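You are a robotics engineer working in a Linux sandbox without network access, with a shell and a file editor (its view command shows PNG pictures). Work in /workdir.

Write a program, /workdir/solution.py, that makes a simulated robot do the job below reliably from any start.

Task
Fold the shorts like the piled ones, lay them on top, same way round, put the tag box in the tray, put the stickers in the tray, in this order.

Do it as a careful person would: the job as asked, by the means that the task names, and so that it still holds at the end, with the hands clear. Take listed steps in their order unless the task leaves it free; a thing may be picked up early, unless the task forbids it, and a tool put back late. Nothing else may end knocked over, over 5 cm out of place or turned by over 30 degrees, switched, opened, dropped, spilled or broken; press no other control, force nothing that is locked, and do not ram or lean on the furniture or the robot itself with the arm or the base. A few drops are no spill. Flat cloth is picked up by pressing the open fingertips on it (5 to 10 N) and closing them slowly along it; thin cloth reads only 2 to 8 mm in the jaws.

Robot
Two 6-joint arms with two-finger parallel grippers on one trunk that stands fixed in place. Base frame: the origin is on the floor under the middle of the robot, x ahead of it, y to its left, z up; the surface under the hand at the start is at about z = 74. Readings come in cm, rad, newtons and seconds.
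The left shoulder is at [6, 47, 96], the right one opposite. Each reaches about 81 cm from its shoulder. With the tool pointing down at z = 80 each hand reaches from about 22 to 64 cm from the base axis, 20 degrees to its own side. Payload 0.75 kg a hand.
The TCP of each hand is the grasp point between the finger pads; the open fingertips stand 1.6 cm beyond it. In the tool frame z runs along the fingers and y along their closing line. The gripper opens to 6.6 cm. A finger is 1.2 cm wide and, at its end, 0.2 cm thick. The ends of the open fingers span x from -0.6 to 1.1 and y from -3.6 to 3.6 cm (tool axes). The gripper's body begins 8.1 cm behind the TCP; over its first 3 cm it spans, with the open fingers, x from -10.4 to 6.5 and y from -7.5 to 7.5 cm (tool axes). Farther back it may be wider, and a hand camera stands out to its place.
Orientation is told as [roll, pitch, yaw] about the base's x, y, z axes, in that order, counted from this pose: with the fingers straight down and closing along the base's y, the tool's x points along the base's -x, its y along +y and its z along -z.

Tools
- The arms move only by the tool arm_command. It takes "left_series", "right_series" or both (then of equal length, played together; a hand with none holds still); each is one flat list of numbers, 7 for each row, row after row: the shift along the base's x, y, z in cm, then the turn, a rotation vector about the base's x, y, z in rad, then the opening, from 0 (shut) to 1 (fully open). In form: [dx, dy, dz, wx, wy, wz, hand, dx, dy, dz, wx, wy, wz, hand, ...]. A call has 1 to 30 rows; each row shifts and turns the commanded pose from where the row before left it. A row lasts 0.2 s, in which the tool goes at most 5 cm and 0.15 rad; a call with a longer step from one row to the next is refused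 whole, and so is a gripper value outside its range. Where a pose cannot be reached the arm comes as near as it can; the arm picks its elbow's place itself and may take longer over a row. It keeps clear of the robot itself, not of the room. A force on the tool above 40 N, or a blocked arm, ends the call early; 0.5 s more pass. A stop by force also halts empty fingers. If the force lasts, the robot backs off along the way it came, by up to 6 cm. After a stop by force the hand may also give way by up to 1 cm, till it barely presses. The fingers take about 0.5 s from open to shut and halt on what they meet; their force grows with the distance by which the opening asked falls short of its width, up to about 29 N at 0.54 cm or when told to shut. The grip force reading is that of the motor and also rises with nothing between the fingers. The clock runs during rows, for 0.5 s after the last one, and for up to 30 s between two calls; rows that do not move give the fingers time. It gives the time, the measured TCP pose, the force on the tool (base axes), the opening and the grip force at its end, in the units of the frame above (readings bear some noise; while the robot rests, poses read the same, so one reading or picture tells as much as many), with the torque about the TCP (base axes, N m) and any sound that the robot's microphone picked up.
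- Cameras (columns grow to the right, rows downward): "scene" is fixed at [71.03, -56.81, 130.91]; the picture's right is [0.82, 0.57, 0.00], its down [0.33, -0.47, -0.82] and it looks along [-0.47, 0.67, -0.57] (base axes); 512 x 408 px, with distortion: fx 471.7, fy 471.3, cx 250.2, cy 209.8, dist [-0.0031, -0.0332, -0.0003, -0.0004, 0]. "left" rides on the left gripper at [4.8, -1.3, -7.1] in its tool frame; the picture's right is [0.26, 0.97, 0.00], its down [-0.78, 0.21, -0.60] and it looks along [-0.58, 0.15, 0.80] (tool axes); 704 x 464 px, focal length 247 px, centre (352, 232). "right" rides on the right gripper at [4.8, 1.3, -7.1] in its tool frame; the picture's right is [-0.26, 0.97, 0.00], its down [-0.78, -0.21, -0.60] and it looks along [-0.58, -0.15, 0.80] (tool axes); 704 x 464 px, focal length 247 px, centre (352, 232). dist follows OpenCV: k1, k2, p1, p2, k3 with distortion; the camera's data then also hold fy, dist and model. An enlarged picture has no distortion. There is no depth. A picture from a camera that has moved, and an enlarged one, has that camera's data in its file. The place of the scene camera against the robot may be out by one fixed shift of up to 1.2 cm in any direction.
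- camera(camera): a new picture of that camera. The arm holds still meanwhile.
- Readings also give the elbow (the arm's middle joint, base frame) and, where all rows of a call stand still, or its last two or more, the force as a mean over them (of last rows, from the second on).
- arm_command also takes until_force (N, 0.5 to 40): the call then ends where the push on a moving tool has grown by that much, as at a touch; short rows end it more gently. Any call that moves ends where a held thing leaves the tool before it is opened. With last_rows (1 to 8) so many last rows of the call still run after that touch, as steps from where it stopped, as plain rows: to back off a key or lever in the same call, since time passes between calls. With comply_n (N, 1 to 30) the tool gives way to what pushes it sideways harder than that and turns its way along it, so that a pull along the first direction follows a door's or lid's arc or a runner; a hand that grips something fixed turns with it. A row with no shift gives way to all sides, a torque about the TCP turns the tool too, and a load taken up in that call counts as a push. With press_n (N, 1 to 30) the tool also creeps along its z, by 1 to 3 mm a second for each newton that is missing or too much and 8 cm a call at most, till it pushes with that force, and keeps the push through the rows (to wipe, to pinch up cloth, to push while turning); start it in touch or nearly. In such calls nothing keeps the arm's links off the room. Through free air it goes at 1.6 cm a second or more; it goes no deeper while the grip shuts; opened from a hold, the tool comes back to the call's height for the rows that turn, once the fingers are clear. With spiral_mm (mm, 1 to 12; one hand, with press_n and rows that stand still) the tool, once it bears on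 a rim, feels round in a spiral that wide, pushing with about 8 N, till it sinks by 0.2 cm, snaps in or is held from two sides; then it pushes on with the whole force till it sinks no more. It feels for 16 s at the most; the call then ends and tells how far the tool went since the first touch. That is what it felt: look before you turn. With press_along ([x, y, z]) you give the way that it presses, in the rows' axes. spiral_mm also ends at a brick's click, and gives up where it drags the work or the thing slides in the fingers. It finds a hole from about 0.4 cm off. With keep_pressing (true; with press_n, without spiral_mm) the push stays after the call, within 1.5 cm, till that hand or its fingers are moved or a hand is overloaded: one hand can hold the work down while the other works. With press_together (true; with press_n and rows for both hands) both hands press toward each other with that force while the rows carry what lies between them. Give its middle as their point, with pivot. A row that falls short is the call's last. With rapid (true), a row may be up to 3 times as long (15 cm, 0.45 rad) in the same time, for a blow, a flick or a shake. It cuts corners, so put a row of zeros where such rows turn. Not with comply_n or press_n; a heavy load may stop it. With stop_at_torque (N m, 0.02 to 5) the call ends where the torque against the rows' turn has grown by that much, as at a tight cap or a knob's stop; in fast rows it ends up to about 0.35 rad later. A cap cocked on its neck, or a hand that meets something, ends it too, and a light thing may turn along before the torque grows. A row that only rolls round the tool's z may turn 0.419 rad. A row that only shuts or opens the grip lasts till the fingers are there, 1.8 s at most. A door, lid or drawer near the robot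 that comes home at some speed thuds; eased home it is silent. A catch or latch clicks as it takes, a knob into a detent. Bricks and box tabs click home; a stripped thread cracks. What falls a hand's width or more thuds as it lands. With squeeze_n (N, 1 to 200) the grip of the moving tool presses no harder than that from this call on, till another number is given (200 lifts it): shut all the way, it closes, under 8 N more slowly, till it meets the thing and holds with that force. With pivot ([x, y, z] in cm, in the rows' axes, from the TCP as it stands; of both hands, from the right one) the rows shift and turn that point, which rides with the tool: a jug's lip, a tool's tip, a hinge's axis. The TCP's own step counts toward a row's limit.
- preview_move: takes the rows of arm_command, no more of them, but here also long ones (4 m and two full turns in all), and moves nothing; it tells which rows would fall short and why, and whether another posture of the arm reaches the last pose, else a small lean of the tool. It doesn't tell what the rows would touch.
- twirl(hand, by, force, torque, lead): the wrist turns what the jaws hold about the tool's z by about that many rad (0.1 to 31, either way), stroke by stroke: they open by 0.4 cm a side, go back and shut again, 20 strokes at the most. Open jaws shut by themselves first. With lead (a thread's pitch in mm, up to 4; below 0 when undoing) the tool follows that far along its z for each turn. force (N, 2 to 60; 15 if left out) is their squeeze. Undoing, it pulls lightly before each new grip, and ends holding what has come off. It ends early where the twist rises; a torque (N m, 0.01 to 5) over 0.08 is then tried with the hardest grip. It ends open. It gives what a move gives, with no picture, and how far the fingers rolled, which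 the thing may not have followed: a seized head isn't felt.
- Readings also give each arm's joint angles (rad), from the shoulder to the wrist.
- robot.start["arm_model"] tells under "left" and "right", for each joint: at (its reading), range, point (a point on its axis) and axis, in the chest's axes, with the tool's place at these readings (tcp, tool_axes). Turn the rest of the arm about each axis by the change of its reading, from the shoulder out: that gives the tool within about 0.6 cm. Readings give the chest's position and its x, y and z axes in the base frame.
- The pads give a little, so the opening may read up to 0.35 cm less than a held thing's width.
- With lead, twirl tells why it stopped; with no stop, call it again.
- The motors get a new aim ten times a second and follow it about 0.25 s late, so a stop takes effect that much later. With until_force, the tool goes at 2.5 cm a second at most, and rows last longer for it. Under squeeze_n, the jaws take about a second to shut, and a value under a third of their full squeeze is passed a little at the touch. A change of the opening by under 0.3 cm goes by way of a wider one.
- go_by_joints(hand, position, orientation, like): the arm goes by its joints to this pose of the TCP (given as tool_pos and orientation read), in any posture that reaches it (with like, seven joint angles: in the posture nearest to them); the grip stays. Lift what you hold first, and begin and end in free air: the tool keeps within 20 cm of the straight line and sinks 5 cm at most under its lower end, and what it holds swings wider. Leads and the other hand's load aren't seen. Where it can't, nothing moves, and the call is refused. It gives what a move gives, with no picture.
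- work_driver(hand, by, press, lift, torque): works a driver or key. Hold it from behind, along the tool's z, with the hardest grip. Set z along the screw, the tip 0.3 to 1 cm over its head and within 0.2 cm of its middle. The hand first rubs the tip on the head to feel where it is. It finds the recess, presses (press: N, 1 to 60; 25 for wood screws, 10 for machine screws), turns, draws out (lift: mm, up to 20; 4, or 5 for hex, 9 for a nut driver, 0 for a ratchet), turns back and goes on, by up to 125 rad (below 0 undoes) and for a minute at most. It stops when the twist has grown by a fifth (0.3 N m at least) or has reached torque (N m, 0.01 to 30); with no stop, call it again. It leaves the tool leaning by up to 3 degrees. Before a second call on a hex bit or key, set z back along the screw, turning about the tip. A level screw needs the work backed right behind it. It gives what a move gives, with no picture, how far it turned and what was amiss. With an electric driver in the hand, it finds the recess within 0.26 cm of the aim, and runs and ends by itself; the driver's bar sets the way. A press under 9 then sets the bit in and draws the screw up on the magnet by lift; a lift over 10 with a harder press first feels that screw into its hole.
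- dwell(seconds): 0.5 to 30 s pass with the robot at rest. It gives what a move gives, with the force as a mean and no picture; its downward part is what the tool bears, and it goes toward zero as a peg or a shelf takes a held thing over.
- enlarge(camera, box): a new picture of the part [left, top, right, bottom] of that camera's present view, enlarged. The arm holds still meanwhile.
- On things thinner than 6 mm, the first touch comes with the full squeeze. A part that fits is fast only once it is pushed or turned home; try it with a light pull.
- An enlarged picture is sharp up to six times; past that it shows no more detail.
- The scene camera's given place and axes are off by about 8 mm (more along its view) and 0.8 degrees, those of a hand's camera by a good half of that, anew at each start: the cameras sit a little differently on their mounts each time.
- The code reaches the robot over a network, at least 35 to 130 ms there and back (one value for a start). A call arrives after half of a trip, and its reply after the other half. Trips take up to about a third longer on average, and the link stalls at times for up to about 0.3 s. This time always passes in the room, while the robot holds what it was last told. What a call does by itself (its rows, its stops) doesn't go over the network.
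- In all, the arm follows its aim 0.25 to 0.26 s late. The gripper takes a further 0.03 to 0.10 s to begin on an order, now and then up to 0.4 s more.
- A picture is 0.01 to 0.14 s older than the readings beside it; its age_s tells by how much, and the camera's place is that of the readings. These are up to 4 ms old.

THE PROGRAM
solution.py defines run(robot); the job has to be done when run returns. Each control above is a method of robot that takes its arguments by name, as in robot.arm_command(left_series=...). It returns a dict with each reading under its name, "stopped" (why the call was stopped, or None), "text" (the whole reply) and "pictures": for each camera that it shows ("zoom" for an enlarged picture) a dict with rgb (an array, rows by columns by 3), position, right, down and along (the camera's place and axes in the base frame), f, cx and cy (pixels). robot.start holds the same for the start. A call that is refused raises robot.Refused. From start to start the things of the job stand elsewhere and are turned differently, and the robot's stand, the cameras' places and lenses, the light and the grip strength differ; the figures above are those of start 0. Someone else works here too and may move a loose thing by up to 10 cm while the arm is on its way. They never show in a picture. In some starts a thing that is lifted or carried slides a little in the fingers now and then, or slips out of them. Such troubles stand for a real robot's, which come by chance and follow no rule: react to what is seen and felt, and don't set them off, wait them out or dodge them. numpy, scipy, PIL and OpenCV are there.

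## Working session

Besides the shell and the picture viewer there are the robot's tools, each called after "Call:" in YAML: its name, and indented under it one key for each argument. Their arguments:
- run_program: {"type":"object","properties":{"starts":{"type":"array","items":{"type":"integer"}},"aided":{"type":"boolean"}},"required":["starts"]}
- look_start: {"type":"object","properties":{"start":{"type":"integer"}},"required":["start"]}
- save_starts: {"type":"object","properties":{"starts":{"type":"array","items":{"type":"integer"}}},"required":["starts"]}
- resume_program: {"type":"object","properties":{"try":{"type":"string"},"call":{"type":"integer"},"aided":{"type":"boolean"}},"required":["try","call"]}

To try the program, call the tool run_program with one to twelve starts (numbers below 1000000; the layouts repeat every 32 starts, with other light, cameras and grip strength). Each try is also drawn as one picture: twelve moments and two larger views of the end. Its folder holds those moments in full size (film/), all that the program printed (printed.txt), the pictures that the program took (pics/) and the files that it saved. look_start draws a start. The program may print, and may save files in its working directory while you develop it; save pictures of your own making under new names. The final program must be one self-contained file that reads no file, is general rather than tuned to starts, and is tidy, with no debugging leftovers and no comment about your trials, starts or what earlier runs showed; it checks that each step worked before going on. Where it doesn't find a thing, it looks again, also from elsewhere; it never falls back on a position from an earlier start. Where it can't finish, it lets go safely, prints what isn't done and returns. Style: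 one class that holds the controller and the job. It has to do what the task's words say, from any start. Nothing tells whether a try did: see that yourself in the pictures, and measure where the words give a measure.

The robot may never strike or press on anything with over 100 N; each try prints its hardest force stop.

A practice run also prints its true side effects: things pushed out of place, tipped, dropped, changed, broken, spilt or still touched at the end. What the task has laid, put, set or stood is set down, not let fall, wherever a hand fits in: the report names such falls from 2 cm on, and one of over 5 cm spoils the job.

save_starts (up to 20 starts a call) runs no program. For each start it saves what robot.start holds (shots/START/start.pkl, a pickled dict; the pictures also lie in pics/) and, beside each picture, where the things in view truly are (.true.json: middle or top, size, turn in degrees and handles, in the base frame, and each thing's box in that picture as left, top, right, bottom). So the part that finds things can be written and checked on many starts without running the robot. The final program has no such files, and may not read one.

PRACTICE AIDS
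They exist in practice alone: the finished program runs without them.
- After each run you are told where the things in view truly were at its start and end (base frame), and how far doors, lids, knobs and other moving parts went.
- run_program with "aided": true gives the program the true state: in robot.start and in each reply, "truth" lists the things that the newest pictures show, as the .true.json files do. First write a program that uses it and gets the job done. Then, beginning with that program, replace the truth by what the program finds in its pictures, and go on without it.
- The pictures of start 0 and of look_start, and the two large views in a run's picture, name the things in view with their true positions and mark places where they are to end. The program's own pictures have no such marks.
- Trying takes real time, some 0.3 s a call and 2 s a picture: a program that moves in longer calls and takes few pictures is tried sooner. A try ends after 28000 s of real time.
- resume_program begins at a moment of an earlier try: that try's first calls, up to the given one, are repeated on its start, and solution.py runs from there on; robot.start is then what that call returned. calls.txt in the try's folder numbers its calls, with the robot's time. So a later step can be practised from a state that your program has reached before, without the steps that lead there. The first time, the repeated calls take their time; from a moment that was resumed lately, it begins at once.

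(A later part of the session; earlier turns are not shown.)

View /workdir/view/t.png

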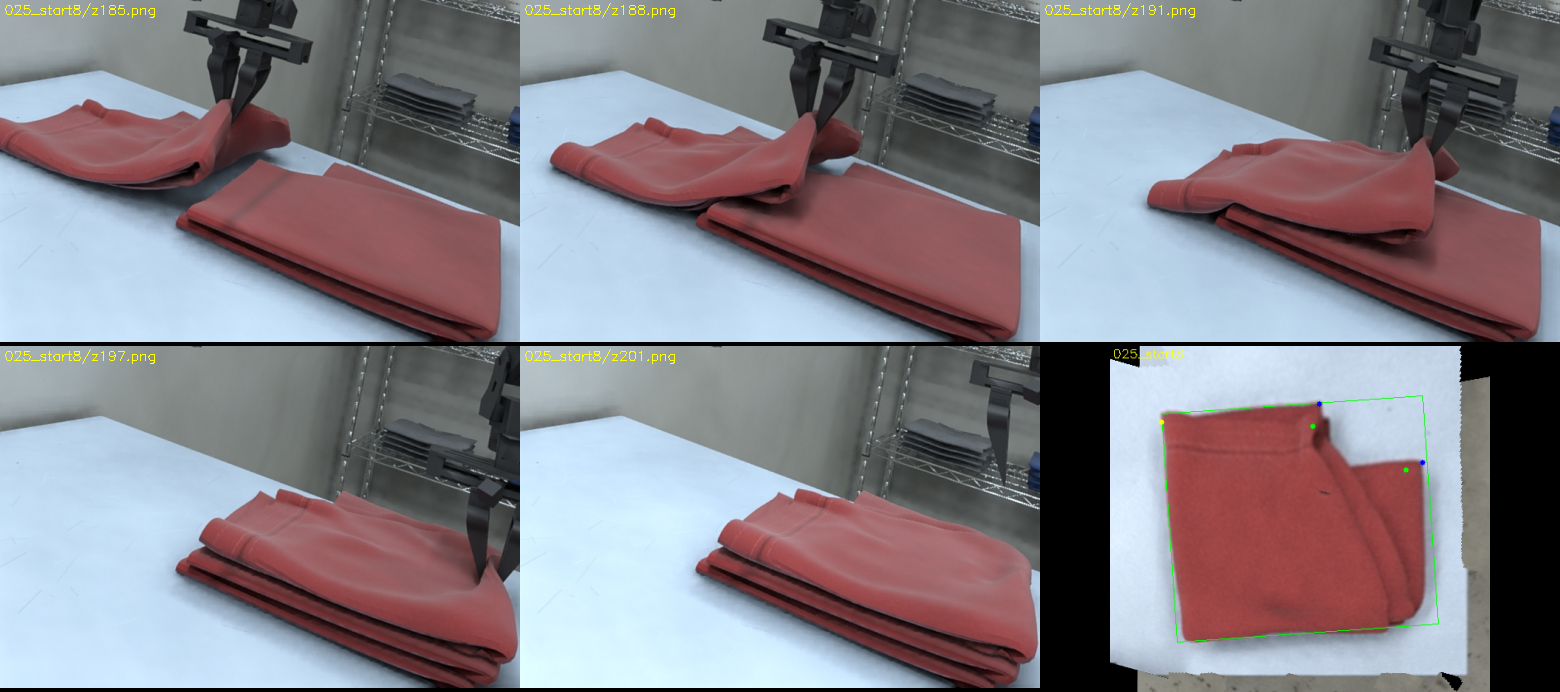

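```bash
cd /workdir && wc -l src/*.py && cat src/a_core.py
```

```text
  301 src/a_core.py
  165 src/b_vision.py
   74 src/c_survey.py
  138 src/d_fold.py
   41 src/e_stack.py
  193 src/f_tray.py
    4 src/z_end.py
  916 total
"""Fold the shorts like the piled ones, stack them, then put the tag box and stickers in the tray.

Lengths are in cm and angles in degrees unless noted. Hand poses are those of the fingertips.
"""
import cv2
import numpy as np
from scipy import ndimage, optimize
from scipy.spatial import cKDTree
from scipy.spatial.transform import Rotation

HANDS = ("left", "right")
UP = np.array([0.0, 0.0, 1.0])
TIP = 1.6                       # fingertips beyond the TCP
FULL_WIDTH = 6.6                # jaws wide open
ROW_LIMITS = (4.9, 0.147)       # longest shift and turn (rad) of a row
HIDDEN, BARE, CLOTH, TRAY = range(4)  # pixel labels
CELL = 0.25                     # side of a cell of the top view
MAP_X = np.arange(0, 110, CELL)
MAP_Y = np.arange(-125, 75, CELL)
# Spread of an arm's unknown errors: six joint zeros, its base's place, its camera's turn and place.
ERROR_SPREAD = np.r_[np.radians([0.8, 0.6, 0.6, 3, 1.5, 3]), [0.5] * 3, np.radians([0.4] * 3), [0.15] * 3]
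SIZES = {"tag box": (7.0, 4.5, 2.8), "stickers": (5.4, 5.4, 2.6)}
TRAY_RIM, TRAY_FLOOR = 4.0, 0.4


def attitude(yaw=0.0, lean=0.0):
    """Fingers down, closing across the direction `yaw` and leaning toward it."""
    return Rotation.from_euler("ZY", [yaw, -lean], degrees=True)


def pointing(turn):
    return turn.apply(-UP)


def heading(yaw):
    return np.array([np.cos(np.radians(yaw)), np.sin(np.radians(yaw))])


def bearing(vector):
    return float(np.degrees(np.arctan2(vector[1], vector[0])))


def wrap(angle, period=360):
    return (angle + period / 2) % period - period / 2


def place(pose, points):
    """Table coordinates of points given in the plane frame pose = (x, y, yaw)."""
    return np.asarray(points, float) @ np.array([heading(pose[2]), heading(pose[2] + 90)]) + pose[:2]


def relative(pose, points):
    """The inverse of place."""
    return (np.asarray(points, float) - pose[:2]) @ np.array([heading(pose[2]), heading(pose[2] + 90)]).T


def farthest(points, direction):
    return points[np.argmax(points @ direction)]


def normals(outline, span=3):
    """Outward normals of a counter-clockwise outline."""
    along = np.roll(outline, -span, 0) - np.roll(outline, span, 0)
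    return along[:, ::-1] * [1, -1] / (np.linalg.norm(along, axis=1, keepdims=True) + 1e-9)


class FoldingJob:
    """The controller of both arms, the vision and the steps of the job."""

    def __init__(self, robot):
        self.robot = robot
        self.reply = robot.start
        self.table = 74.0
        self.errors = {hand: np.zeros(len(ERROR_SPREAD)) for hand in HANDS}
        self.shoulder, self.aim, self.goal, self.opening = {}, {}, {}, {}
        for hand in HANDS:
            model = robot.start["arm_model"][hand]
            joints = np.array([model["point"][i] for i in (1, 3, 5)] + [model["tcp"]])
            self.shoulder[hand] = joints[0] + robot.start["chest position"]
            self.upper_arm, self.forearm, self.wrist_length = np.linalg.norm(np.diff(joints, axis=0), axis=1)
            self.opening[hand] = min(1.0, robot.start[hand + "_gripper_width"] / FULL_WIDTH)
            self.take_up(hand)

    # ------------------------------------------------------------------ kinematics

    def posture(self, hand, tcp, turn):
        """The places of the elbow and the wrist for a pose of the TCP."""
        wrist = tcp - self.wrist_length * pointing(turn)
        span = wrist - self.shoulder[hand]
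        length = np.linalg.norm(span)
        cosine = (self.upper_arm ** 2 + length ** 2 - self.forearm ** 2) / (2 * self.upper_arm * length)
        rise = np.arcsin(span[2] / length) + np.arccos(min(cosine, 1.0))
        upper = np.r_[heading(bearing(span)) * np.cos(rise), np.sin(rise)]
        return self.shoulder[hand] + self.upper_arm * upper, wrist

    def reaches(self, hand, tip, turn):
        """Whether the pose leaves the shoulder, elbow and wrist joints some room."""
        high = tip[2] > self.table + 30
        tcp, turn = self.corrected(hand, tip - TIP * pointing(turn), turn, -1)
        elbow, wrist = self.posture(hand, tcp, turn)
        return (np.linalg.norm(wrist - self.shoulder[hand]) < self.upper_arm + self.forearm - (2.5 if high else 0.8)
                and elbow[2] - self.shoulder[hand][2] > self.upper_arm * np.sin(0.21)
                and (wrist - elbow) @ pointing(turn) > self.forearm * np.cos(2.1))

    def outward(self, hand, point):
        return bearing(np.asarray(point[:2]) - self.shoulder[hand][:2])

    def distance(self, hand, point):
        return np.linalg.norm(np.asarray(point[:2]) - self.shoulder[hand][:2])

    def tilts(self, hand, point):
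        """Ever larger turns that lean the fingers away from the shoulder."""
        axis = np.r_[heading(self.outward(hand, point) - 90), 0]
        return (Rotation.from_rotvec(np.radians(lean) * axis) for lean in range(75))

    def leaned(self, hand, tip, turn):
        """The attitude, leaned as far as reaching the place needs."""
        for tilt in self.tilts(hand, tip):
            if self.reaches(hand, tip, tilt * turn):
                return tilt * turn
        raise RuntimeError(f"the {hand} hand cannot reach {np.round(tip)}")

    def level_lean(self, hand, tip, yaw, least=0):
        """The least lean that lets a hand press on a place with both fingertips level."""
        sign = 1 if abs(wrap(yaw - self.outward(hand, tip))) < 90 else -1
        for lean in range(least, 48):
            if self.reaches(hand, tip - 0.8 * UP, attitude(yaw, sign * lean)):
                return sign * lean
        raise RuntimeError(f"the {hand} hand cannot press at {np.round(tip)}")

    def spot(self, hand, xy, height, yaw, least=0):
        tip = np.r_[xy, self.table + height]
        return tip, attitude(yaw, self.level_lean(hand, tip, yaw, least))

    def sensitivity(self, hand, tcp, turn, point, camera=False):
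        """How each of the arm's errors turns (rows 0-2) and shifts (rows 3-5) a point of the hand."""
        elbow, wrist = self.posture(hand, tcp, turn)
        shoulder, fingers = self.shoulder[hand], pointing(turn)
        across = np.r_[heading(bearing(wrist - shoulder) + 90), 0]
        forearm = (wrist - elbow) / np.linalg.norm(wrist - elbow)
        bend = np.cross(forearm, fingers)
        axes = np.array([UP, across, across, forearm, bend / np.linalg.norm(bend), fingers])
        matrix = np.zeros((6, len(ERROR_SPREAD)))
        matrix[:3, :6] = axes.T
        matrix[3:, :6] = np.cross(axes, point - np.array([shoulder, shoulder, elbow, wrist, wrist, wrist])).T
        matrix[3:, 6:9] = np.eye(3)
        if camera:
            matrix[:3, 9:12] = matrix[3:, 12:] = turn.as_matrix()
        return matrix

    def corrected(self, hand, tcp, turn, sign=1):
        """The true pose for a pose as the arm reads it; with sign -1 the other way round."""
        error = sign * self.sensitivity(hand, tcp, turn, tcp) @ self.errors[hand]
        return tcp + error[3:], Rotation.from_rotvec(error[:3]) * turn

    def reading(self, hand):
        return (np.array(self.reply[hand + "_tool_pos"], float),
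                Rotation.from_euler("xyz", self.reply[hand + "_orientation"]))

    def pose(self, hand):
        tcp, turn = self.corrected(hand, *self.reading(hand))
        return tcp + TIP * pointing(turn), turn

    def width(self, hand):
        return self.reply[hand + "_gripper_width"]

    # ------------------------------------------------------------------ motion

    def take_up(self, hand):
        """Go on from where the hand has got to."""
        self.aim[hand] = self.reading(hand)
        self.goal[hand] = self.pose(hand)

    def rows(self, hand, waypoints, step=4.0, opening=None):
        """Rows (tip, attitude, opening) from the present goal through waypoints (tip, attitude)."""
        track = []
        for (start, start_turn), (end, end_turn) in zip([self.goal[hand], *waypoints], waypoints):
            swing = (end_turn * start_turn.inv()).as_rotvec()
            count = int(max(np.linalg.norm(end - start) / step, np.linalg.norm(swing) / 0.12)) + 1
            for part in np.arange(1, count + 1) / count:
                tip = start + (end - start) * part
                track.append((tip, self.leaned(hand, tip, Rotation.from_rotvec(swing * part) * start_turn),
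                              self.opening[hand] if opening is None else opening))
        return track

    def step_to(self, hand, tip, turn):
        """The pose to command for a true pose, and the shift and turn from the present command."""
        aim = self.corrected(hand, tip - TIP * pointing(turn), turn, -1)
        return aim, np.r_[aim[0] - self.aim[hand][0], (aim[1] * self.aim[hand][1].inv()).as_rotvec()]

    def play(self, tracks, **options):
        """Send the rows of one or both hands; False if they did not all run."""
        series = {hand + "_series": [] for hand in tracks}
        total = 0
        for index in range(max(len(track) for track in tracks.values())):
            steps = {}
            for hand, track in tracks.items():
                tip, turn, self.opening[hand] = track[min(index, len(track) - 1)]
                self.goal[hand] = tip, turn
                self.aim[hand], steps[hand] = self.step_to(hand, tip, turn)
            parts = int(max((np.linalg.norm(step.reshape(2, 3), axis=1) / ROW_LIMITS).max() for step in steps.values())) + 1
            total += parts
            for hand, step in steps.items():
                series[hand + "_series"] += np.r_[step / parts, self.opening[hand]].tolist() * parts
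        for first in range(0, total, 30):
            self.reply = self.robot.arm_command(
                **{name: numbers[7 * first:7 * (first + 30)] for name, numbers in series.items()}, **options)
            if self.reply["stopped"] or "out of reach" in self.reply["text"]:
                for hand in tracks:
                    self.take_up(hand)
                return False
        if "press_n" in options:
            for hand in tracks:
                self.aim[hand][0][2] = self.reading(hand)[0][2]
                self.goal[hand] = np.r_[self.goal[hand][0][:2], self.pose(hand)[0][2]], self.goal[hand][1]
        return True

    def possible(self, hand, tip, turn):
        """Whether the robot would take up the pose, its own body considered."""
        row = np.r_[self.step_to(hand, tip, self.leaned(hand, tip, turn))[1], self.opening[hand]].tolist()
        return "fall short" not in self.robot.preview_move(**{hand + "_series": row})["text"]

    def move(self, hand, *waypoints, step=4.0, opening=None, **options):
        return self.play({hand: self.rows(hand, waypoints, step, opening)}, **options)

    def hold(self, hands, count, opening=None, **options):
        """Rows that stand still, to press or to work the fingers."""
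        return self.play({hand: [(*self.goal[hand], self.opening[hand] if opening is None else opening)] * count
                          for hand in hands}, **options)

    def settle(self, *hands):
        """Steer out what the soft joints have fallen short by."""
        for _ in range(3):
            off = []
            for hand in hands:
                (tip, turn), (goal_tip, goal_turn) = self.pose(hand), self.goal[hand]
                shift = np.clip(tip - goal_tip, -2, 2)
                swing = np.clip((turn * goal_turn.inv()).as_rotvec(), -0.07, 0.07)
                if np.linalg.norm(shift) > 0.35 or np.linalg.norm(swing) > 0.03:
                    self.aim[hand] = self.aim[hand][0] + 0.8 * shift, Rotation.from_rotvec(0.6 * swing) * self.aim[hand][1]
                    off.append(hand)
            if not off:
                return
            self.hold(off, 1)

    def travel(self, hand, tip, turn, opening=None):
        """Go through free air, passing well above everything on the table."""
        start, start_turn = self.goal[hand]
        clear = self.table + 13
        waypoints = [(np.r_[start[:2], clear], start_turn)] if start[2] < clear else []
        if tip[2] < clear:
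            waypoints.append((np.r_[tip[:2], clear], turn))
        if not self.move(hand, *waypoints, (tip, turn), opening=opening):
            self.move(hand, (np.r_[tip[:2], max(tip[2], clear)], turn), (tip, turn), opening=opening)

    def press(self, hands, force):
        """Press the fingertips down until they sink no more."""
        for count in (10, 5, 5, 5, 5, 5):
            before = [self.pose(hand)[0][2] for hand in hands]
            self.hold(hands, count, press_n=force, press_along=[0, 0, -1])
            if all(z - self.pose(hand)[0][2] < 0.1 for hand, z in zip(hands, before)):
                return

    def touch_down(self, spots, opening, force):
        """Set the open fingertips of each hand on its spot (tip, attitude) and press."""
        for hand, (tip, turn) in spots.items():
            self.travel(hand, tip + 2 * UP, turn, opening)
        self.settle(*spots)
        self.press(list(spots), force)

    def gripping(self, *hands):
        return all(self.opening[hand] == 0 and self.width(hand) > 0.1 for hand in hands)

    def pinch(self, spots, opening, force):
        """Gather the cloth under each hand between its fingers; a hand that misses tries again."""
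        for extra in (0, 1, 2):
            self.touch_down(spots, min(1, opening + 0.15 * extra), force + extra)
            for _ in range(3):
                closing = {hand: [(*self.goal[hand], self.opening[hand] * part) for part in (0.75, 0.5, 0.25, 0, 0)]
                           for hand in spots}
                if self.play(closing, press_n=force + extra, press_along=[0, 0, -1]):
                    break
                self.opening.update({hand: np.clip(self.width(hand) / FULL_WIDTH, 0, 1) for hand in spots})
                self.press(list(spots), force + extra)
            self.hold(spots, 2, opening=0)
            spots = {hand: spot for hand, spot in spots.items() if not self.gripping(hand)}
            if not spots:
                return
            self.let_go(spots)
        raise RuntimeError("the fingers got no hold of the cloth")

    def let_go(self, hands, opening=0.6):
        """Open and withdraw."""
        self.hold(hands, 2, opening=opening)
        tracks = {}
        for hand in hands:
            tip, turn = self.goal[hand]
            back = tip - 3 * pointing(turn)
            tracks[hand] = self.rows(hand, [(back, turn), (back + 7 * UP, turn)], step=2)
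        self.play(tracks)
```

```bash
cd /workdir && cat src/b_vision.py src/c_survey.py
```

```text
    # ------------------------------------------------------------------ vision

    def snap(self, hand, picture=None):
        """A picture of a hand's camera, with its pixels labelled and its pose's sensitivity."""
        view = dict(picture or self.robot.camera(camera=hand)["pictures"][hand], hand=hand)
        view["sensitivity"] = self.sensitivity(hand, *self.reading(hand), np.array(view["position"]), camera=True)
        view.update(tool=self.reading(hand), open=self.width(hand) > FULL_WIDTH - 0.15)
        view["smooth"] = cv2.GaussianBlur(view["rgb"].astype(np.float32), (0, 0), 0.8)
        red, green, blue = view["smooth"].transpose(2, 0, 1)
        cloth = (red - green > 0.15 * (red + green + 40)) & (green - blue < 0.5 * (red - green))
        bright = green > 0.5 * np.percentile(green, 97)
        yellow = green - blue > 0.18 * (green + blue + 60)
        view["labels"] = np.select([cloth, yellow, bright], [CLOTH, TRAY, BARE], HIDDEN).astype(np.uint8)
        return view

    def look(self, hand, xy, distance, yaw=0):
        """Two views with the fingers pointing at a place: the open ones show what the shut ones hide."""
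        for tilt in self.tilts(hand, xy):
            tip, turn = np.r_[xy, self.table] + tilt.apply(distance * UP), tilt * attitude(yaw)
            if self.reaches(hand, tip, turn):
                break
        else:
            tip, turn = np.r_[xy, self.table + distance], attitude(yaw)
        self.travel(hand, tip, turn, opening=0)
        views = [self.snap(hand)]
        self.hold([hand], 1, opening=1)
        return views + [self.snap(hand)]

    def watch(self, centre):
        """Views that together show a garment around a place."""
        side = 1 if self.outward("right", centre) > 0 else -1
        return self.look("right", centre + [2, -10 * side], 34, 75 * side) + self.look("right", centre + [-12, 2], 40)

    def camera_pose(self, view):
        """The true place of a view's camera and its axes (right, down, along)."""
        error = view["sensitivity"] @ self.errors[view["hand"]]
        axes = Rotation.from_rotvec(error[:3]).apply([view["right"], view["down"], view["along"]])
        return view["position"] + error[3:], axes

    def project(self, view, points):
        eye, axes = self.camera_pose(view)
        seen = (points - eye) @ axes.T
        return view["f"] * seen[..., :2] / np.maximum(seen[..., 2:], 1e-3) + [view["cx"] - 0.5, view["cy"] - 0.5]

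    def unproject(self, view, pixels, height):
        """Where the rays through pixels meet the plane at a height above the table."""
        eye, axes = self.camera_pose(view)
        rays = (np.asarray(pixels) + 0.5 - [view["cx"], view["cy"]]) / view["f"] @ axes[:2] + axes[2]
        return eye + rays * (self.table + height - eye[2]) / np.minimum(rays[..., 2:], -0.05)

    def top_view(self, views, height, kind=CLOTH):
        """The cells at a height that show this kind of surface in some view and another in none."""
        cells = np.stack(np.broadcast_arrays(MAP_X[None], MAP_Y[:, None], self.table + height), -1)
        labels = np.array([cv2.remap(view["labels"], np.clip(self.project(view, cells), -9, 9999).astype(np.float32),
                                     None, cv2.INTER_NEAREST) for view in views])
        mask = (labels == kind).any(0) & np.isin(labels, (kind, HIDDEN)).all(0)
        return cv2.morphologyEx(mask.astype(np.uint8), cv2.MORPH_OPEN, np.ones((3, 3), np.uint8))

    @staticmethod
    def outlines(mask):
        """Counter-clockwise outlines of the larger patches of a top view, the largest first."""
        contours = cv2.findContours(mask, cv2.RETR_EXTERNAL, cv2.CHAIN_APPROX_NONE)[0]
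        found = []
        for contour in sorted(contours, key=cv2.contourArea, reverse=True):
            if cv2.contourArea(contour) * CELL ** 2 > 150:
                line = ndimage.gaussian_filter1d(contour[::-1, 0] * CELL + [MAP_X[0], MAP_Y[0]], 1, axis=0, mode="wrap")
                found.append(line + CELL / 2 * normals(line))
        return found

    def cloth_near(self, views, height, point):
        found = self.outlines(self.top_view(views, height))
        if not found:
            raise RuntimeError("the shorts are not in sight")
        return min(found, key=lambda line: np.linalg.norm(line.mean(0) - point))

    @staticmethod
    def cloth_edges(view):
        """Pixels where cloth borders on the bare table, each with a pixel just outside it."""
        found = [np.zeros((0, 2, 2))]
        bare = (view["labels"] == BARE).astype(np.uint8)
        for contour in cv2.findContours((view["labels"] == CLOTH).astype(np.uint8), cv2.RETR_EXTERNAL,
                                        cv2.CHAIN_APPROX_NONE)[0]:
            if len(contour) > 150:
                line = ndimage.gaussian_filter1d(contour[::-1, 0].astype(float), 1.2, axis=0, mode="wrap")
                out = normals(line)
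                keep = ndimage.map_coordinates(bare, (line + 4 * out).T[::-1], order=0) > 0
                found.append(np.stack([line + 0.5 * out, line + 0.5 * out + out[:, ::-1] * [-1, 1]], 1)[keep])
        return np.concatenate(found)

    def find_mount(self, hand, views):
        """Find how far a camera sits off its given place from where it sees the fingertips' corners."""
        views = [view for view in views if view["hand"] == hand and view["open"]]
        dark = np.all([view["labels"] == HIDDEN for view in views], 0)
        fingers = np.argwhere(ndimage.binary_opening(dark, iterations=2))[:, ::-1]
        view = views[-1]
        tcp, turn = view["tool"]
        tips = tcp + turn.apply([[-0.85, side * FULL_WIDTH / 2, -TIP] for side in (-1, 1)])
        seen = []
        for tip, other in (tips, tips[::-1]):
            pixel = self.project(view, tip)
            inward = bearing(self.project(view, other) - pixel)
            side = bearing(self.project(view, tip - turn.apply([1, 0, 0])) - pixel)
            near = fingers[np.linalg.norm(fingers - pixel, axis=1) < 45]
            seen.append(farthest(near, heading(side + 45 * np.sign(wrap(inward - side)))) if len(near) else pixel)

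        def misses(shift):
            self.errors[hand][-3:] = shift
            return np.r_[(self.project(view, tips) - seen).ravel(), 2 * shift]

        self.errors[hand][-3:] = optimize.least_squares(misses, np.zeros(3)).x
        return misses(self.errors[hand][-3:].copy())[:4]

    def calibrate(self, views):
        """Find the arms' errors that make the edges of the flat cloth agree between all views."""
        size = len(ERROR_SPREAD)
        edges = [(view, pixels) for view in views for pixels in [self.cloth_edges(view)] if len(pixels) > 50]
        prior = np.tile(ERROR_SPREAD, 2) ** -2.0
        assumed = np.concatenate([self.errors[hand] for hand in HANDS])
        for gate in np.geomspace(8, 0.4, 24):
            clouds = []
            for view, pixels in edges:
                eye = self.camera_pose(view)[0]
                point, ahead = self.unproject(view, pixels, 0.5).transpose(1, 0, 2)
                along = (ahead - point)[:, :2]
                out = along[:, ::-1] * [1, -1] / np.linalg.norm(along, axis=1, keepdims=True)
                ray = point - eye
                pull = np.c_[out, -(out * ray[:, :2]).sum(1) / ray[:, 2]]
                slope = np.zeros((len(point), 2 * size))
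                first = HANDS.index(view["hand"]) * size
                slope[:, first:first + size] = np.c_[np.cross(ray, pull), pull] @ view["sensitivity"]
                near = np.linalg.norm(ray, axis=1) < -2.2 * ray[:, 2]
                clouds.append((np.c_[point[:, :2], 2 * gate * out][near], out[near], slope[near]))
            misses, slopes = [], []
            for i, (keys, out, slope) in enumerate(clouds):
                tree = cKDTree(keys)
                for other_keys, _, other_slope in clouds[:i]:
                    gap, index = tree.query(other_keys[::2], distance_upper_bound=gate + 0.2)
                    hit, index = np.isfinite(gap), index[np.isfinite(gap)]
                    misses.append(((other_keys[::2][hit] - keys[index])[:, :2] * out[index]).sum(1))
                    slopes.append(other_slope[::2][hit] - slope[index])
            misses, slopes = np.concatenate(misses), np.concatenate(slopes)
            weights = 1 / (misses ** 2 + (gate / 3) ** 2) / 300
            errors = np.concatenate([self.errors[hand] for hand in HANDS])
            errors -= np.linalg.solve(slopes.T * weights @ slopes + np.diag(prior),
                                      slopes.T @ (weights * misses) + prior * (errors - assumed))
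            self.errors = dict(zip(HANDS, errors.reshape(2, -1)))
        for hand in HANDS:
            tcp, turn = self.corrected(hand, *self.aim[hand])
            self.goal[hand] = tcp + TIP * pointing(turn), turn
        return np.median(np.abs(misses)), len(misses)

    @staticmethod
    def register(shape, outline, pose):
        """The plane pose near a first guess that lays a shape's outline on a seen outline."""
        pose, tree, out = np.array(pose, float), cKDTree(shape), normals(shape)
        for scale in np.geomspace(6, 0.7, 20):
            points = relative(pose, outline)
            index = tree.query(points)[1]
            misses = ((points - shape[index]) * out[index]).sum(1)
            slopes = np.c_[out[index], points[:, 0] * out[index, 1] - points[:, 1] * out[index, 0]]
            weights = 1 / np.hypot(misses, scale)
            change = np.linalg.lstsq(slopes * weights[:, None], misses * weights, rcond=None)[0]
            pose = np.r_[place(pose, change[:2]), pose[2] + np.degrees(change[2])]
        return pose, misses

    # ------------------------------------------------------------------ survey

    def park(self, hand):
        side = 1 if hand == "left" else -1
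        self.travel(hand, np.array([32, 40 * side, self.table + 36]), attitude())

    def survey(self):
        """Calibrate both arms on the flat shorts, then measure the shorts and the pile."""
        views = [self.snap(hand, self.robot.start["pictures"][hand]) for hand in HANDS]
        self.park("left")
        for y in (-25, -55, 0):
            views += self.look("right", (30, y), 44)
            found = self.outlines(self.top_view(views[-2:], 0.5))
            if found:
                break
        else:
            raise RuntimeError("no shorts were found")
        corner = np.array([found[0][:, 0].min(), (found[0][:, 1].min() + found[0][:, 1].max()) / 2])
        stations = {"right": ((12, 12, 22, 0), (30, 0, 22, 0), (24, 0, 36, -80), (24, -20, 36, 70), (8, -24, 44, 0)),
                    "left": ((4, 30, 40, 0), (20, 26, 32, -85), (8, 26, 20, -30))}
        seen = {hand: [view for ahead, aside, height, yaw in places
                       for view in self.look(hand, corner + [ahead, aside], height, yaw)]
                for hand, places in stations.items()}
        self.park("left")
        for hand in HANDS:
            self.find_mount(hand, views + seen[hand])
        self.calibrate(views + seen["right"] + seen["left"])
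        self.measure_shorts(self.cloth_near(views[2:] + seen["right"], 0.5, found[0].mean(0)))
        self.measure_pile(seen["right"][-2:])

    def measure_shorts(self, outline):
        """Their frame starts between the hems and runs along the middle seam to the waist."""
        hull = cv2.convexHull(outline.astype(np.float32))
        depth = np.array([cv2.pointPolygonTest(hull, tuple(point), True) for point in outline])
        outline, depth = np.roll(outline, -depth.argmax(), 0), np.roll(depth, -depth.argmax())
        pose = np.r_[outline[0], bearing(outline[0] - outline[depth > 0.3 * depth[0]].mean(0))]
        pose = (pose + self.register((relative(pose, outline) * [1, -1])[::-1], outline, pose)[0]) / 2
        pose[:2] = place(pose, [np.percentile(relative(pose, outline)[:, 0], 8), 0])
        self.lie, self.shape = pose, relative(pose, outline)
        self.first_lie = pose.copy()
        self.length = np.percentile(self.shape[:, 0], 94)
        self.hem_width = np.ptp(self.shape[:, 1]) / 2
        self.waist_width = np.ptp(self.shape[self.shape[:, 0] > self.length - 2, 1]) / 2
        side = self.shape[:np.argmax((self.shape[:, 1] > 0) & (self.shape[:, 0] > self.length - 3))]
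        self.half_shape = np.vstack([side, np.linspace(side[-1], side[0], 100)[1:-1]])

    def measure_pile(self, overview):
        """Its outline by sight, its height by a light touch."""
        middle = place(self.lie, self.shape.mean(0))
        found = [line for line in self.outlines(self.top_view(overview, 2))
                 if np.linalg.norm(line.mean(0) - middle) > 25]
        centre = found[0].mean(0) if found else middle + [0, -1.5 * self.hem_width]
        views = overview + self.watch(centre)
        centre = self.cloth_near(views, 2, centre).mean(0)
        if np.linalg.norm(centre - middle) < 25:
            raise RuntimeError("the pile was not found")
        self.touch_down({"right": self.spot("right", centre, 5, self.outward("right", centre))}, 1, 3)
        self.pile_height = self.pose("right")[0][2] - self.table
        self.let_go(["right"], 1)
        outline = self.cloth_near(views, self.pile_height - 0.5, centre)
        self.pile, self.pile_size = self.boxed(outline)
        self.pile_shape = relative(self.pile, outline)
        self.note("shorts", self.lie, self.length, self.hem_width, self.waist_width, "pile", self.pile, self.pile_size, self.pile_height)

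    @staticmethod
    def boxed(outline):
        """The pose and size of the rectangle round an outline, squared to its near, left and far sides."""
        yaw = wrap(cv2.minAreaRect(outline.astype(np.float32))[2], 90)
        facing = wrap(np.degrees(np.arctan2(*normals(outline, 6).T[::-1])) - yaw)
        square = (np.abs(wrap(facing, 90)) < 15) & (np.abs(facing + 90) > 45)
        yaw += wrap(facing[square], 90).sum() / (square.sum() + 1)
        own = relative(np.array([0, 0, yaw]), outline)
        return np.r_[place(np.array([0, 0, yaw]), (own.min(0) + own.max(0)) / 2), yaw], np.ptp(own, axis=0)
```

```bash
cd /workdir && cat src/d_fold.py src/e_stack.py
```

```text
    # ------------------------------------------------------------------ folding

    def slide(self, pose, target, point, height):
        """Press on a point of the garment's frame and draw the whole garment from pose to target."""
        ends = [np.r_[place(frame, point), self.table + height] for frame in (pose, target)]
        outward = self.outward("right", max(ends, key=lambda tip: self.distance("right", tip)))
        yaws = outward + np.array([-0.5, 0.5]) * wrap(target[2] - pose[2])
        lean = max(self.level_lean("right", tip, yaw) for tip, yaw in zip(ends, yaws))
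        self.touch_down({"right": (ends[0], attitude(yaws[0], lean))}, 1, 4)
        wanted = self.pose("right")[0] + ends[1] - ends[0]
        for _ in range(3):
            lacking = (wanted - self.pose("right")[0]) * [1, 1, 0]
            if np.linalg.norm(lacking) < 0.3:
                break
            self.move("right", (self.goal["right"][0] + lacking, attitude(yaws[1], lean)), step=1.5,
                      press_n=4, press_along=[0, 0, -1])
        self.let_go(["right"], 1)

    def swing_over(self, end, end_yaw, rise, bulge=(0, 0)):
        """Carry the pinched corner over in a low arc and lay it down."""
        start, turn = self.goal["right"]
        end, end_turn = self.spot("right", end, 2, end_yaw)
        swing = (end_turn * turn.inv()).as_rotvec()
        way = [(start + (end - start) * (1 - np.cos(angle)) / 2 + np.r_[bulge, rise] * np.sin(angle),
                Rotation.from_rotvec(swing * angle / np.pi) * turn) for angle in np.linspace(0, np.pi, 21)[1:]]
        self.move("right", *way, step=3)
        self.settle("right")

    def wipe(self, stroke, height):
        """Release a corner and brush it flat with the inner finger."""
        self.hold(["right"], 2, opening=0.5)
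        tip, turn = self.goal["right"]
        self.move("right", (np.r_[tip[:2], self.table + height], turn), (np.r_[tip[:2] + stroke, self.table + height], turn), step=1)
        self.let_go(["right"], 0.5)

    def bring_waist_near(self):
        corner = [self.length - 2.5, self.waist_width - 1.2]
        target = self.lie.copy()
        while self.distance("right", place(target, corner)) > 70.5:
            target[0] -= 0.5
        if target[0] < self.lie[0] - 0.6:
            self.slide(self.lie, target, [0.56 * self.length, 0], 0.4)
            centre = place(target, [0.6 * self.length, 0])
            outline = self.cloth_near(self.watch(centre), 0.5, centre)
            self.lie = self.register(self.shape, outline[outline[:, 0] > self.first_lie[0] + 2], target)[0]
            self.note("near", target, self.lie)

    def fold_waist(self):
        corner = place(self.lie, [self.length - 2.5, self.waist_width - 1.2])
        yaw = self.P.get("byaw", 25)
        self.pinch({"right": self.spot("right", corner, 0.5, self.lie[2] + yaw)}, 0.65, 6)
        self.swing_over(place(self.lie, [self.length - self.P.get("bu", 1.5), self.P.get("bv", 1.2) - self.waist_width]), self.lie[2] + self.P.get("bend", -yaw), self.P.get("brise", 14), (-2, 0))
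        if "bwipe" in self.P:
            self.wipe(4 * heading(self.lie[2] - 80), self.P["bwipe"])
        else:
            self.let_go(["right"])
        self.find_right_half()

    def find_right_half(self):
        centre = place(self.lie, [0.55 * self.length, -5])
        self.outline = self.cloth_near(self.watch(centre), 0.5, centre)
        own = relative(self.lie, self.outline)
        lower = (own[:, 1] < -8) & ((own[:, 0] < self.length - 8) | (own[:, 1] > 5 - self.waist_width))
        if self.lie[0] < self.first_lie[0] - 1:
            lower &= self.outline[:, 0] > self.first_lie[0] + 2
        self.lie = self.register(self.shape, self.outline[lower], self.lie)[0]
        self.note("half", self.lie, place(self.lie, [[0, -self.hem_width], [self.length, -self.waist_width]]).ravel(), "A", farthest(self.outline, heading(self.lie[2] + 90)))

    def bring_hem_back(self):
        target = np.r_[max(self.first_lie[0], 27), self.first_lie[1] + 2, 0]
        if target[0] > self.lie[0] + 1.5:
            self.slide(self.lie, target, [0.7 * self.length, -8], 1)
            self.lie = target
            self.find_right_half()

    def fold_leg(self):
        tip = farthest(self.outline, heading(self.lie[2] + 90))
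        edge = bearing(place(self.lie, [self.length, -self.waist_width]) - tip)
        end_edge = self.lie[2] + bearing([self.length, self.hem_width - self.waist_width])
        corner = place(np.r_[tip, edge], self.P.get("aspot", [0.8, -1.2]))
        yaw = self.P.get("ayaw", 15)
        self.pinch({"right": self.spot("right", corner, 0.4, yaw)}, 0.65, 6)
        self.swing_over(place(self.lie, [1.5, self.P.get("av", 0) - self.hem_width]), edge + end_edge - yaw, self.P.get("arise", 11))
        self.wipe(5.5 * heading(self.lie[2] - 130), self.P.get("awipe", 1.2))
        self.find_half()

    def find_half(self):
        centre = place(self.lie, self.half_shape.mean(0))
        self.outline = self.cloth_near(self.watch(centre), 1.2, centre)
        on_table = self.outline[:, 0] > (self.first_lie[0] + 2 if self.lie[0] < self.first_lie[0] - 1 else 0)
        self.lie, misses = self.register(self.half_shape, self.outline[on_table], self.lie)
        self.note("folded half", self.lie, np.percentile(misses, [0, 5, 50, 95, 100]))

    def tuck_points(self):
        """Where the hands take the cross fold, which leaves the top as long as the pile."""
        line = self.length - self.pile_size[0] + self.P.get("fold", 0.5)
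        edge = self.half_shape[np.abs(self.half_shape[:, 0] - line) < 1, 1].min()
        skew = self.P.get("skew", 0.7)
        return [line - skew, -self.P.get("lin", 5)], [line + skew, edge + self.P.get("rin", 5)]

    def bring_between_hands(self):
        target = np.r_[self.first_lie[0] + 2, min(self.first_lie[1] + self.hem_width - 2, 5), 0]
        while self.distance("left", place(target, self.tuck_points()[0])) > 69:
            target[0] -= 0.5
        self.slide(self.lie, target, self.centroid(self.half_shape) + [1.2, 0], 1)
        self.lie = target
        self.find_half()

    @staticmethod
    def centroid(outline):
        moments = cv2.moments(outline.astype(np.float32))
        return np.array([moments["m10"], moments["m01"]]) / moments["m00"]

    def tuck_legs(self):
        spots = {hand: self.spot(hand, place(self.lie, point), 1, self.lie[2] + yaw, 20)
                 for hand, point, yaw in zip(HANDS, self.tuck_points(), (-90, 90))}
        self.pinch(spots, self.P.get("topen", 1), 8)
        self.note("tuck widths", self.width("left"), self.width("right"))
        ahead = np.r_[heading(self.lie[2]), 0]
        end = max(self.first_lie[0] + 1, 28) - spots["left"][0][0]

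        def carry(*way):
            self.play({hand: [(tip + shift * ahead + rise * UP, self.leaned(hand, tip + shift * ahead + rise * UP, turn), 0)
                              for shift, rise in way] for hand, (tip, turn) in spots.items()})

        carry(*np.linspace((0, 0), (end + 22, 25), 18)[1:])
        self.note("tuck widths", self.width("left"), self.width("right"))
        carry(*np.linspace((end + 22, 25), (end + 19, 18), 5)[1:], *np.linspace((end + 19, 18), (end, 1.5), 17)[1:])
        self.let_go(HANDS, 0.7)
        self.park("left")
        self.packet = np.r_[(spots["left"][0] + spots["right"][0] + 2 * (end + 14) * ahead)[:2] / 2, self.lie[2]]
        self.find_packet()

    def find_packet(self, height=1.5):
        self.outline = self.cloth_near(self.watch(self.packet[:2]), height, self.packet[:2])
        self.packet, self.packet_size = self.boxed(self.outline)
        self.note("packet", self.packet, self.packet_size)

    # ------------------------------------------------------------------ stacking

    def seat(self):
        """Where the packet's middle lies when its folded side is flush with the pile's."""
        return np.r_[place(self.pile, [0.2, (self.pile_size[1] - self.packet_size[1]) / 3]), self.pile[2]]

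    def shift_packet(self, ahead, aside):
        target = np.r_[place(self.seat(), [ahead, aside]), self.pile[2]]
        point = relative(self.packet, self.centroid(self.outline)) - [1, 0]
        while self.distance("right", place(target, point)) > 71:
            point -= 0.5 * heading(bearing(target - self.packet) - self.packet[2])
        self.slide(self.packet, target, point, 1.2)
        self.packet = target
        self.find_packet()

    def bring_beside_pile(self):
        self.shift_packet(32, self.packet_size[1] + 2)
        self.shift_packet(31, self.P.get("aside", 0))

    def draw_onto_pile(self):
        own = relative(self.packet, self.outline)
        middle = relative(self.packet, self.centroid(self.outline)) - [1, 0]
        way = relative(self.packet, self.seat()[:2])
        point = middle + way * (self.P.get("inside", 2.5) - self.packet_size[0] / 2 - middle[0]) / way[0]
        yaw = self.P.get("dyaw", -90)
        self.pinch({"right": self.spot("right", place(self.packet, point), 1.2, self.packet[2] + yaw)}, self.P.get("dopen", 0.8), 8)
        start, turn = self.goal["right"]
        end, end_turn = self.spot("right", place(self.seat(), point), self.pile_height + 1.8, self.pile[2] + yaw)
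        end_turn = attitude(0, self.P.get("droll", 0)) * end_turn
        level = self.table + self.P.get("level", 10)
        at = lambda part: np.r_[(start + (end - start) * part)[:2], level]
        E = np.r_[self.pile[:2] + [12, 0], 77]
        self.move("right", (at(0.03), turn), step=1.2);self.zoom(E, 30)
        self.move("right", (at(0.3), end_turn), step=1.2);self.zoom(E, 30)
        self.move("right", (at(0.65), end_turn), step=1.2);self.zoom(E, 30)
        self.move("right", (at(0.8), end_turn), (end, end_turn), step=1.2)
        self.settle("right");self.zoom(E, 30)
        self.let_go(["right"], self.P.get("dlet", 0.8));self.zoom(E, 30)
        self.packet = self.seat()
        self.find_packet(self.pile_height + 1)
```

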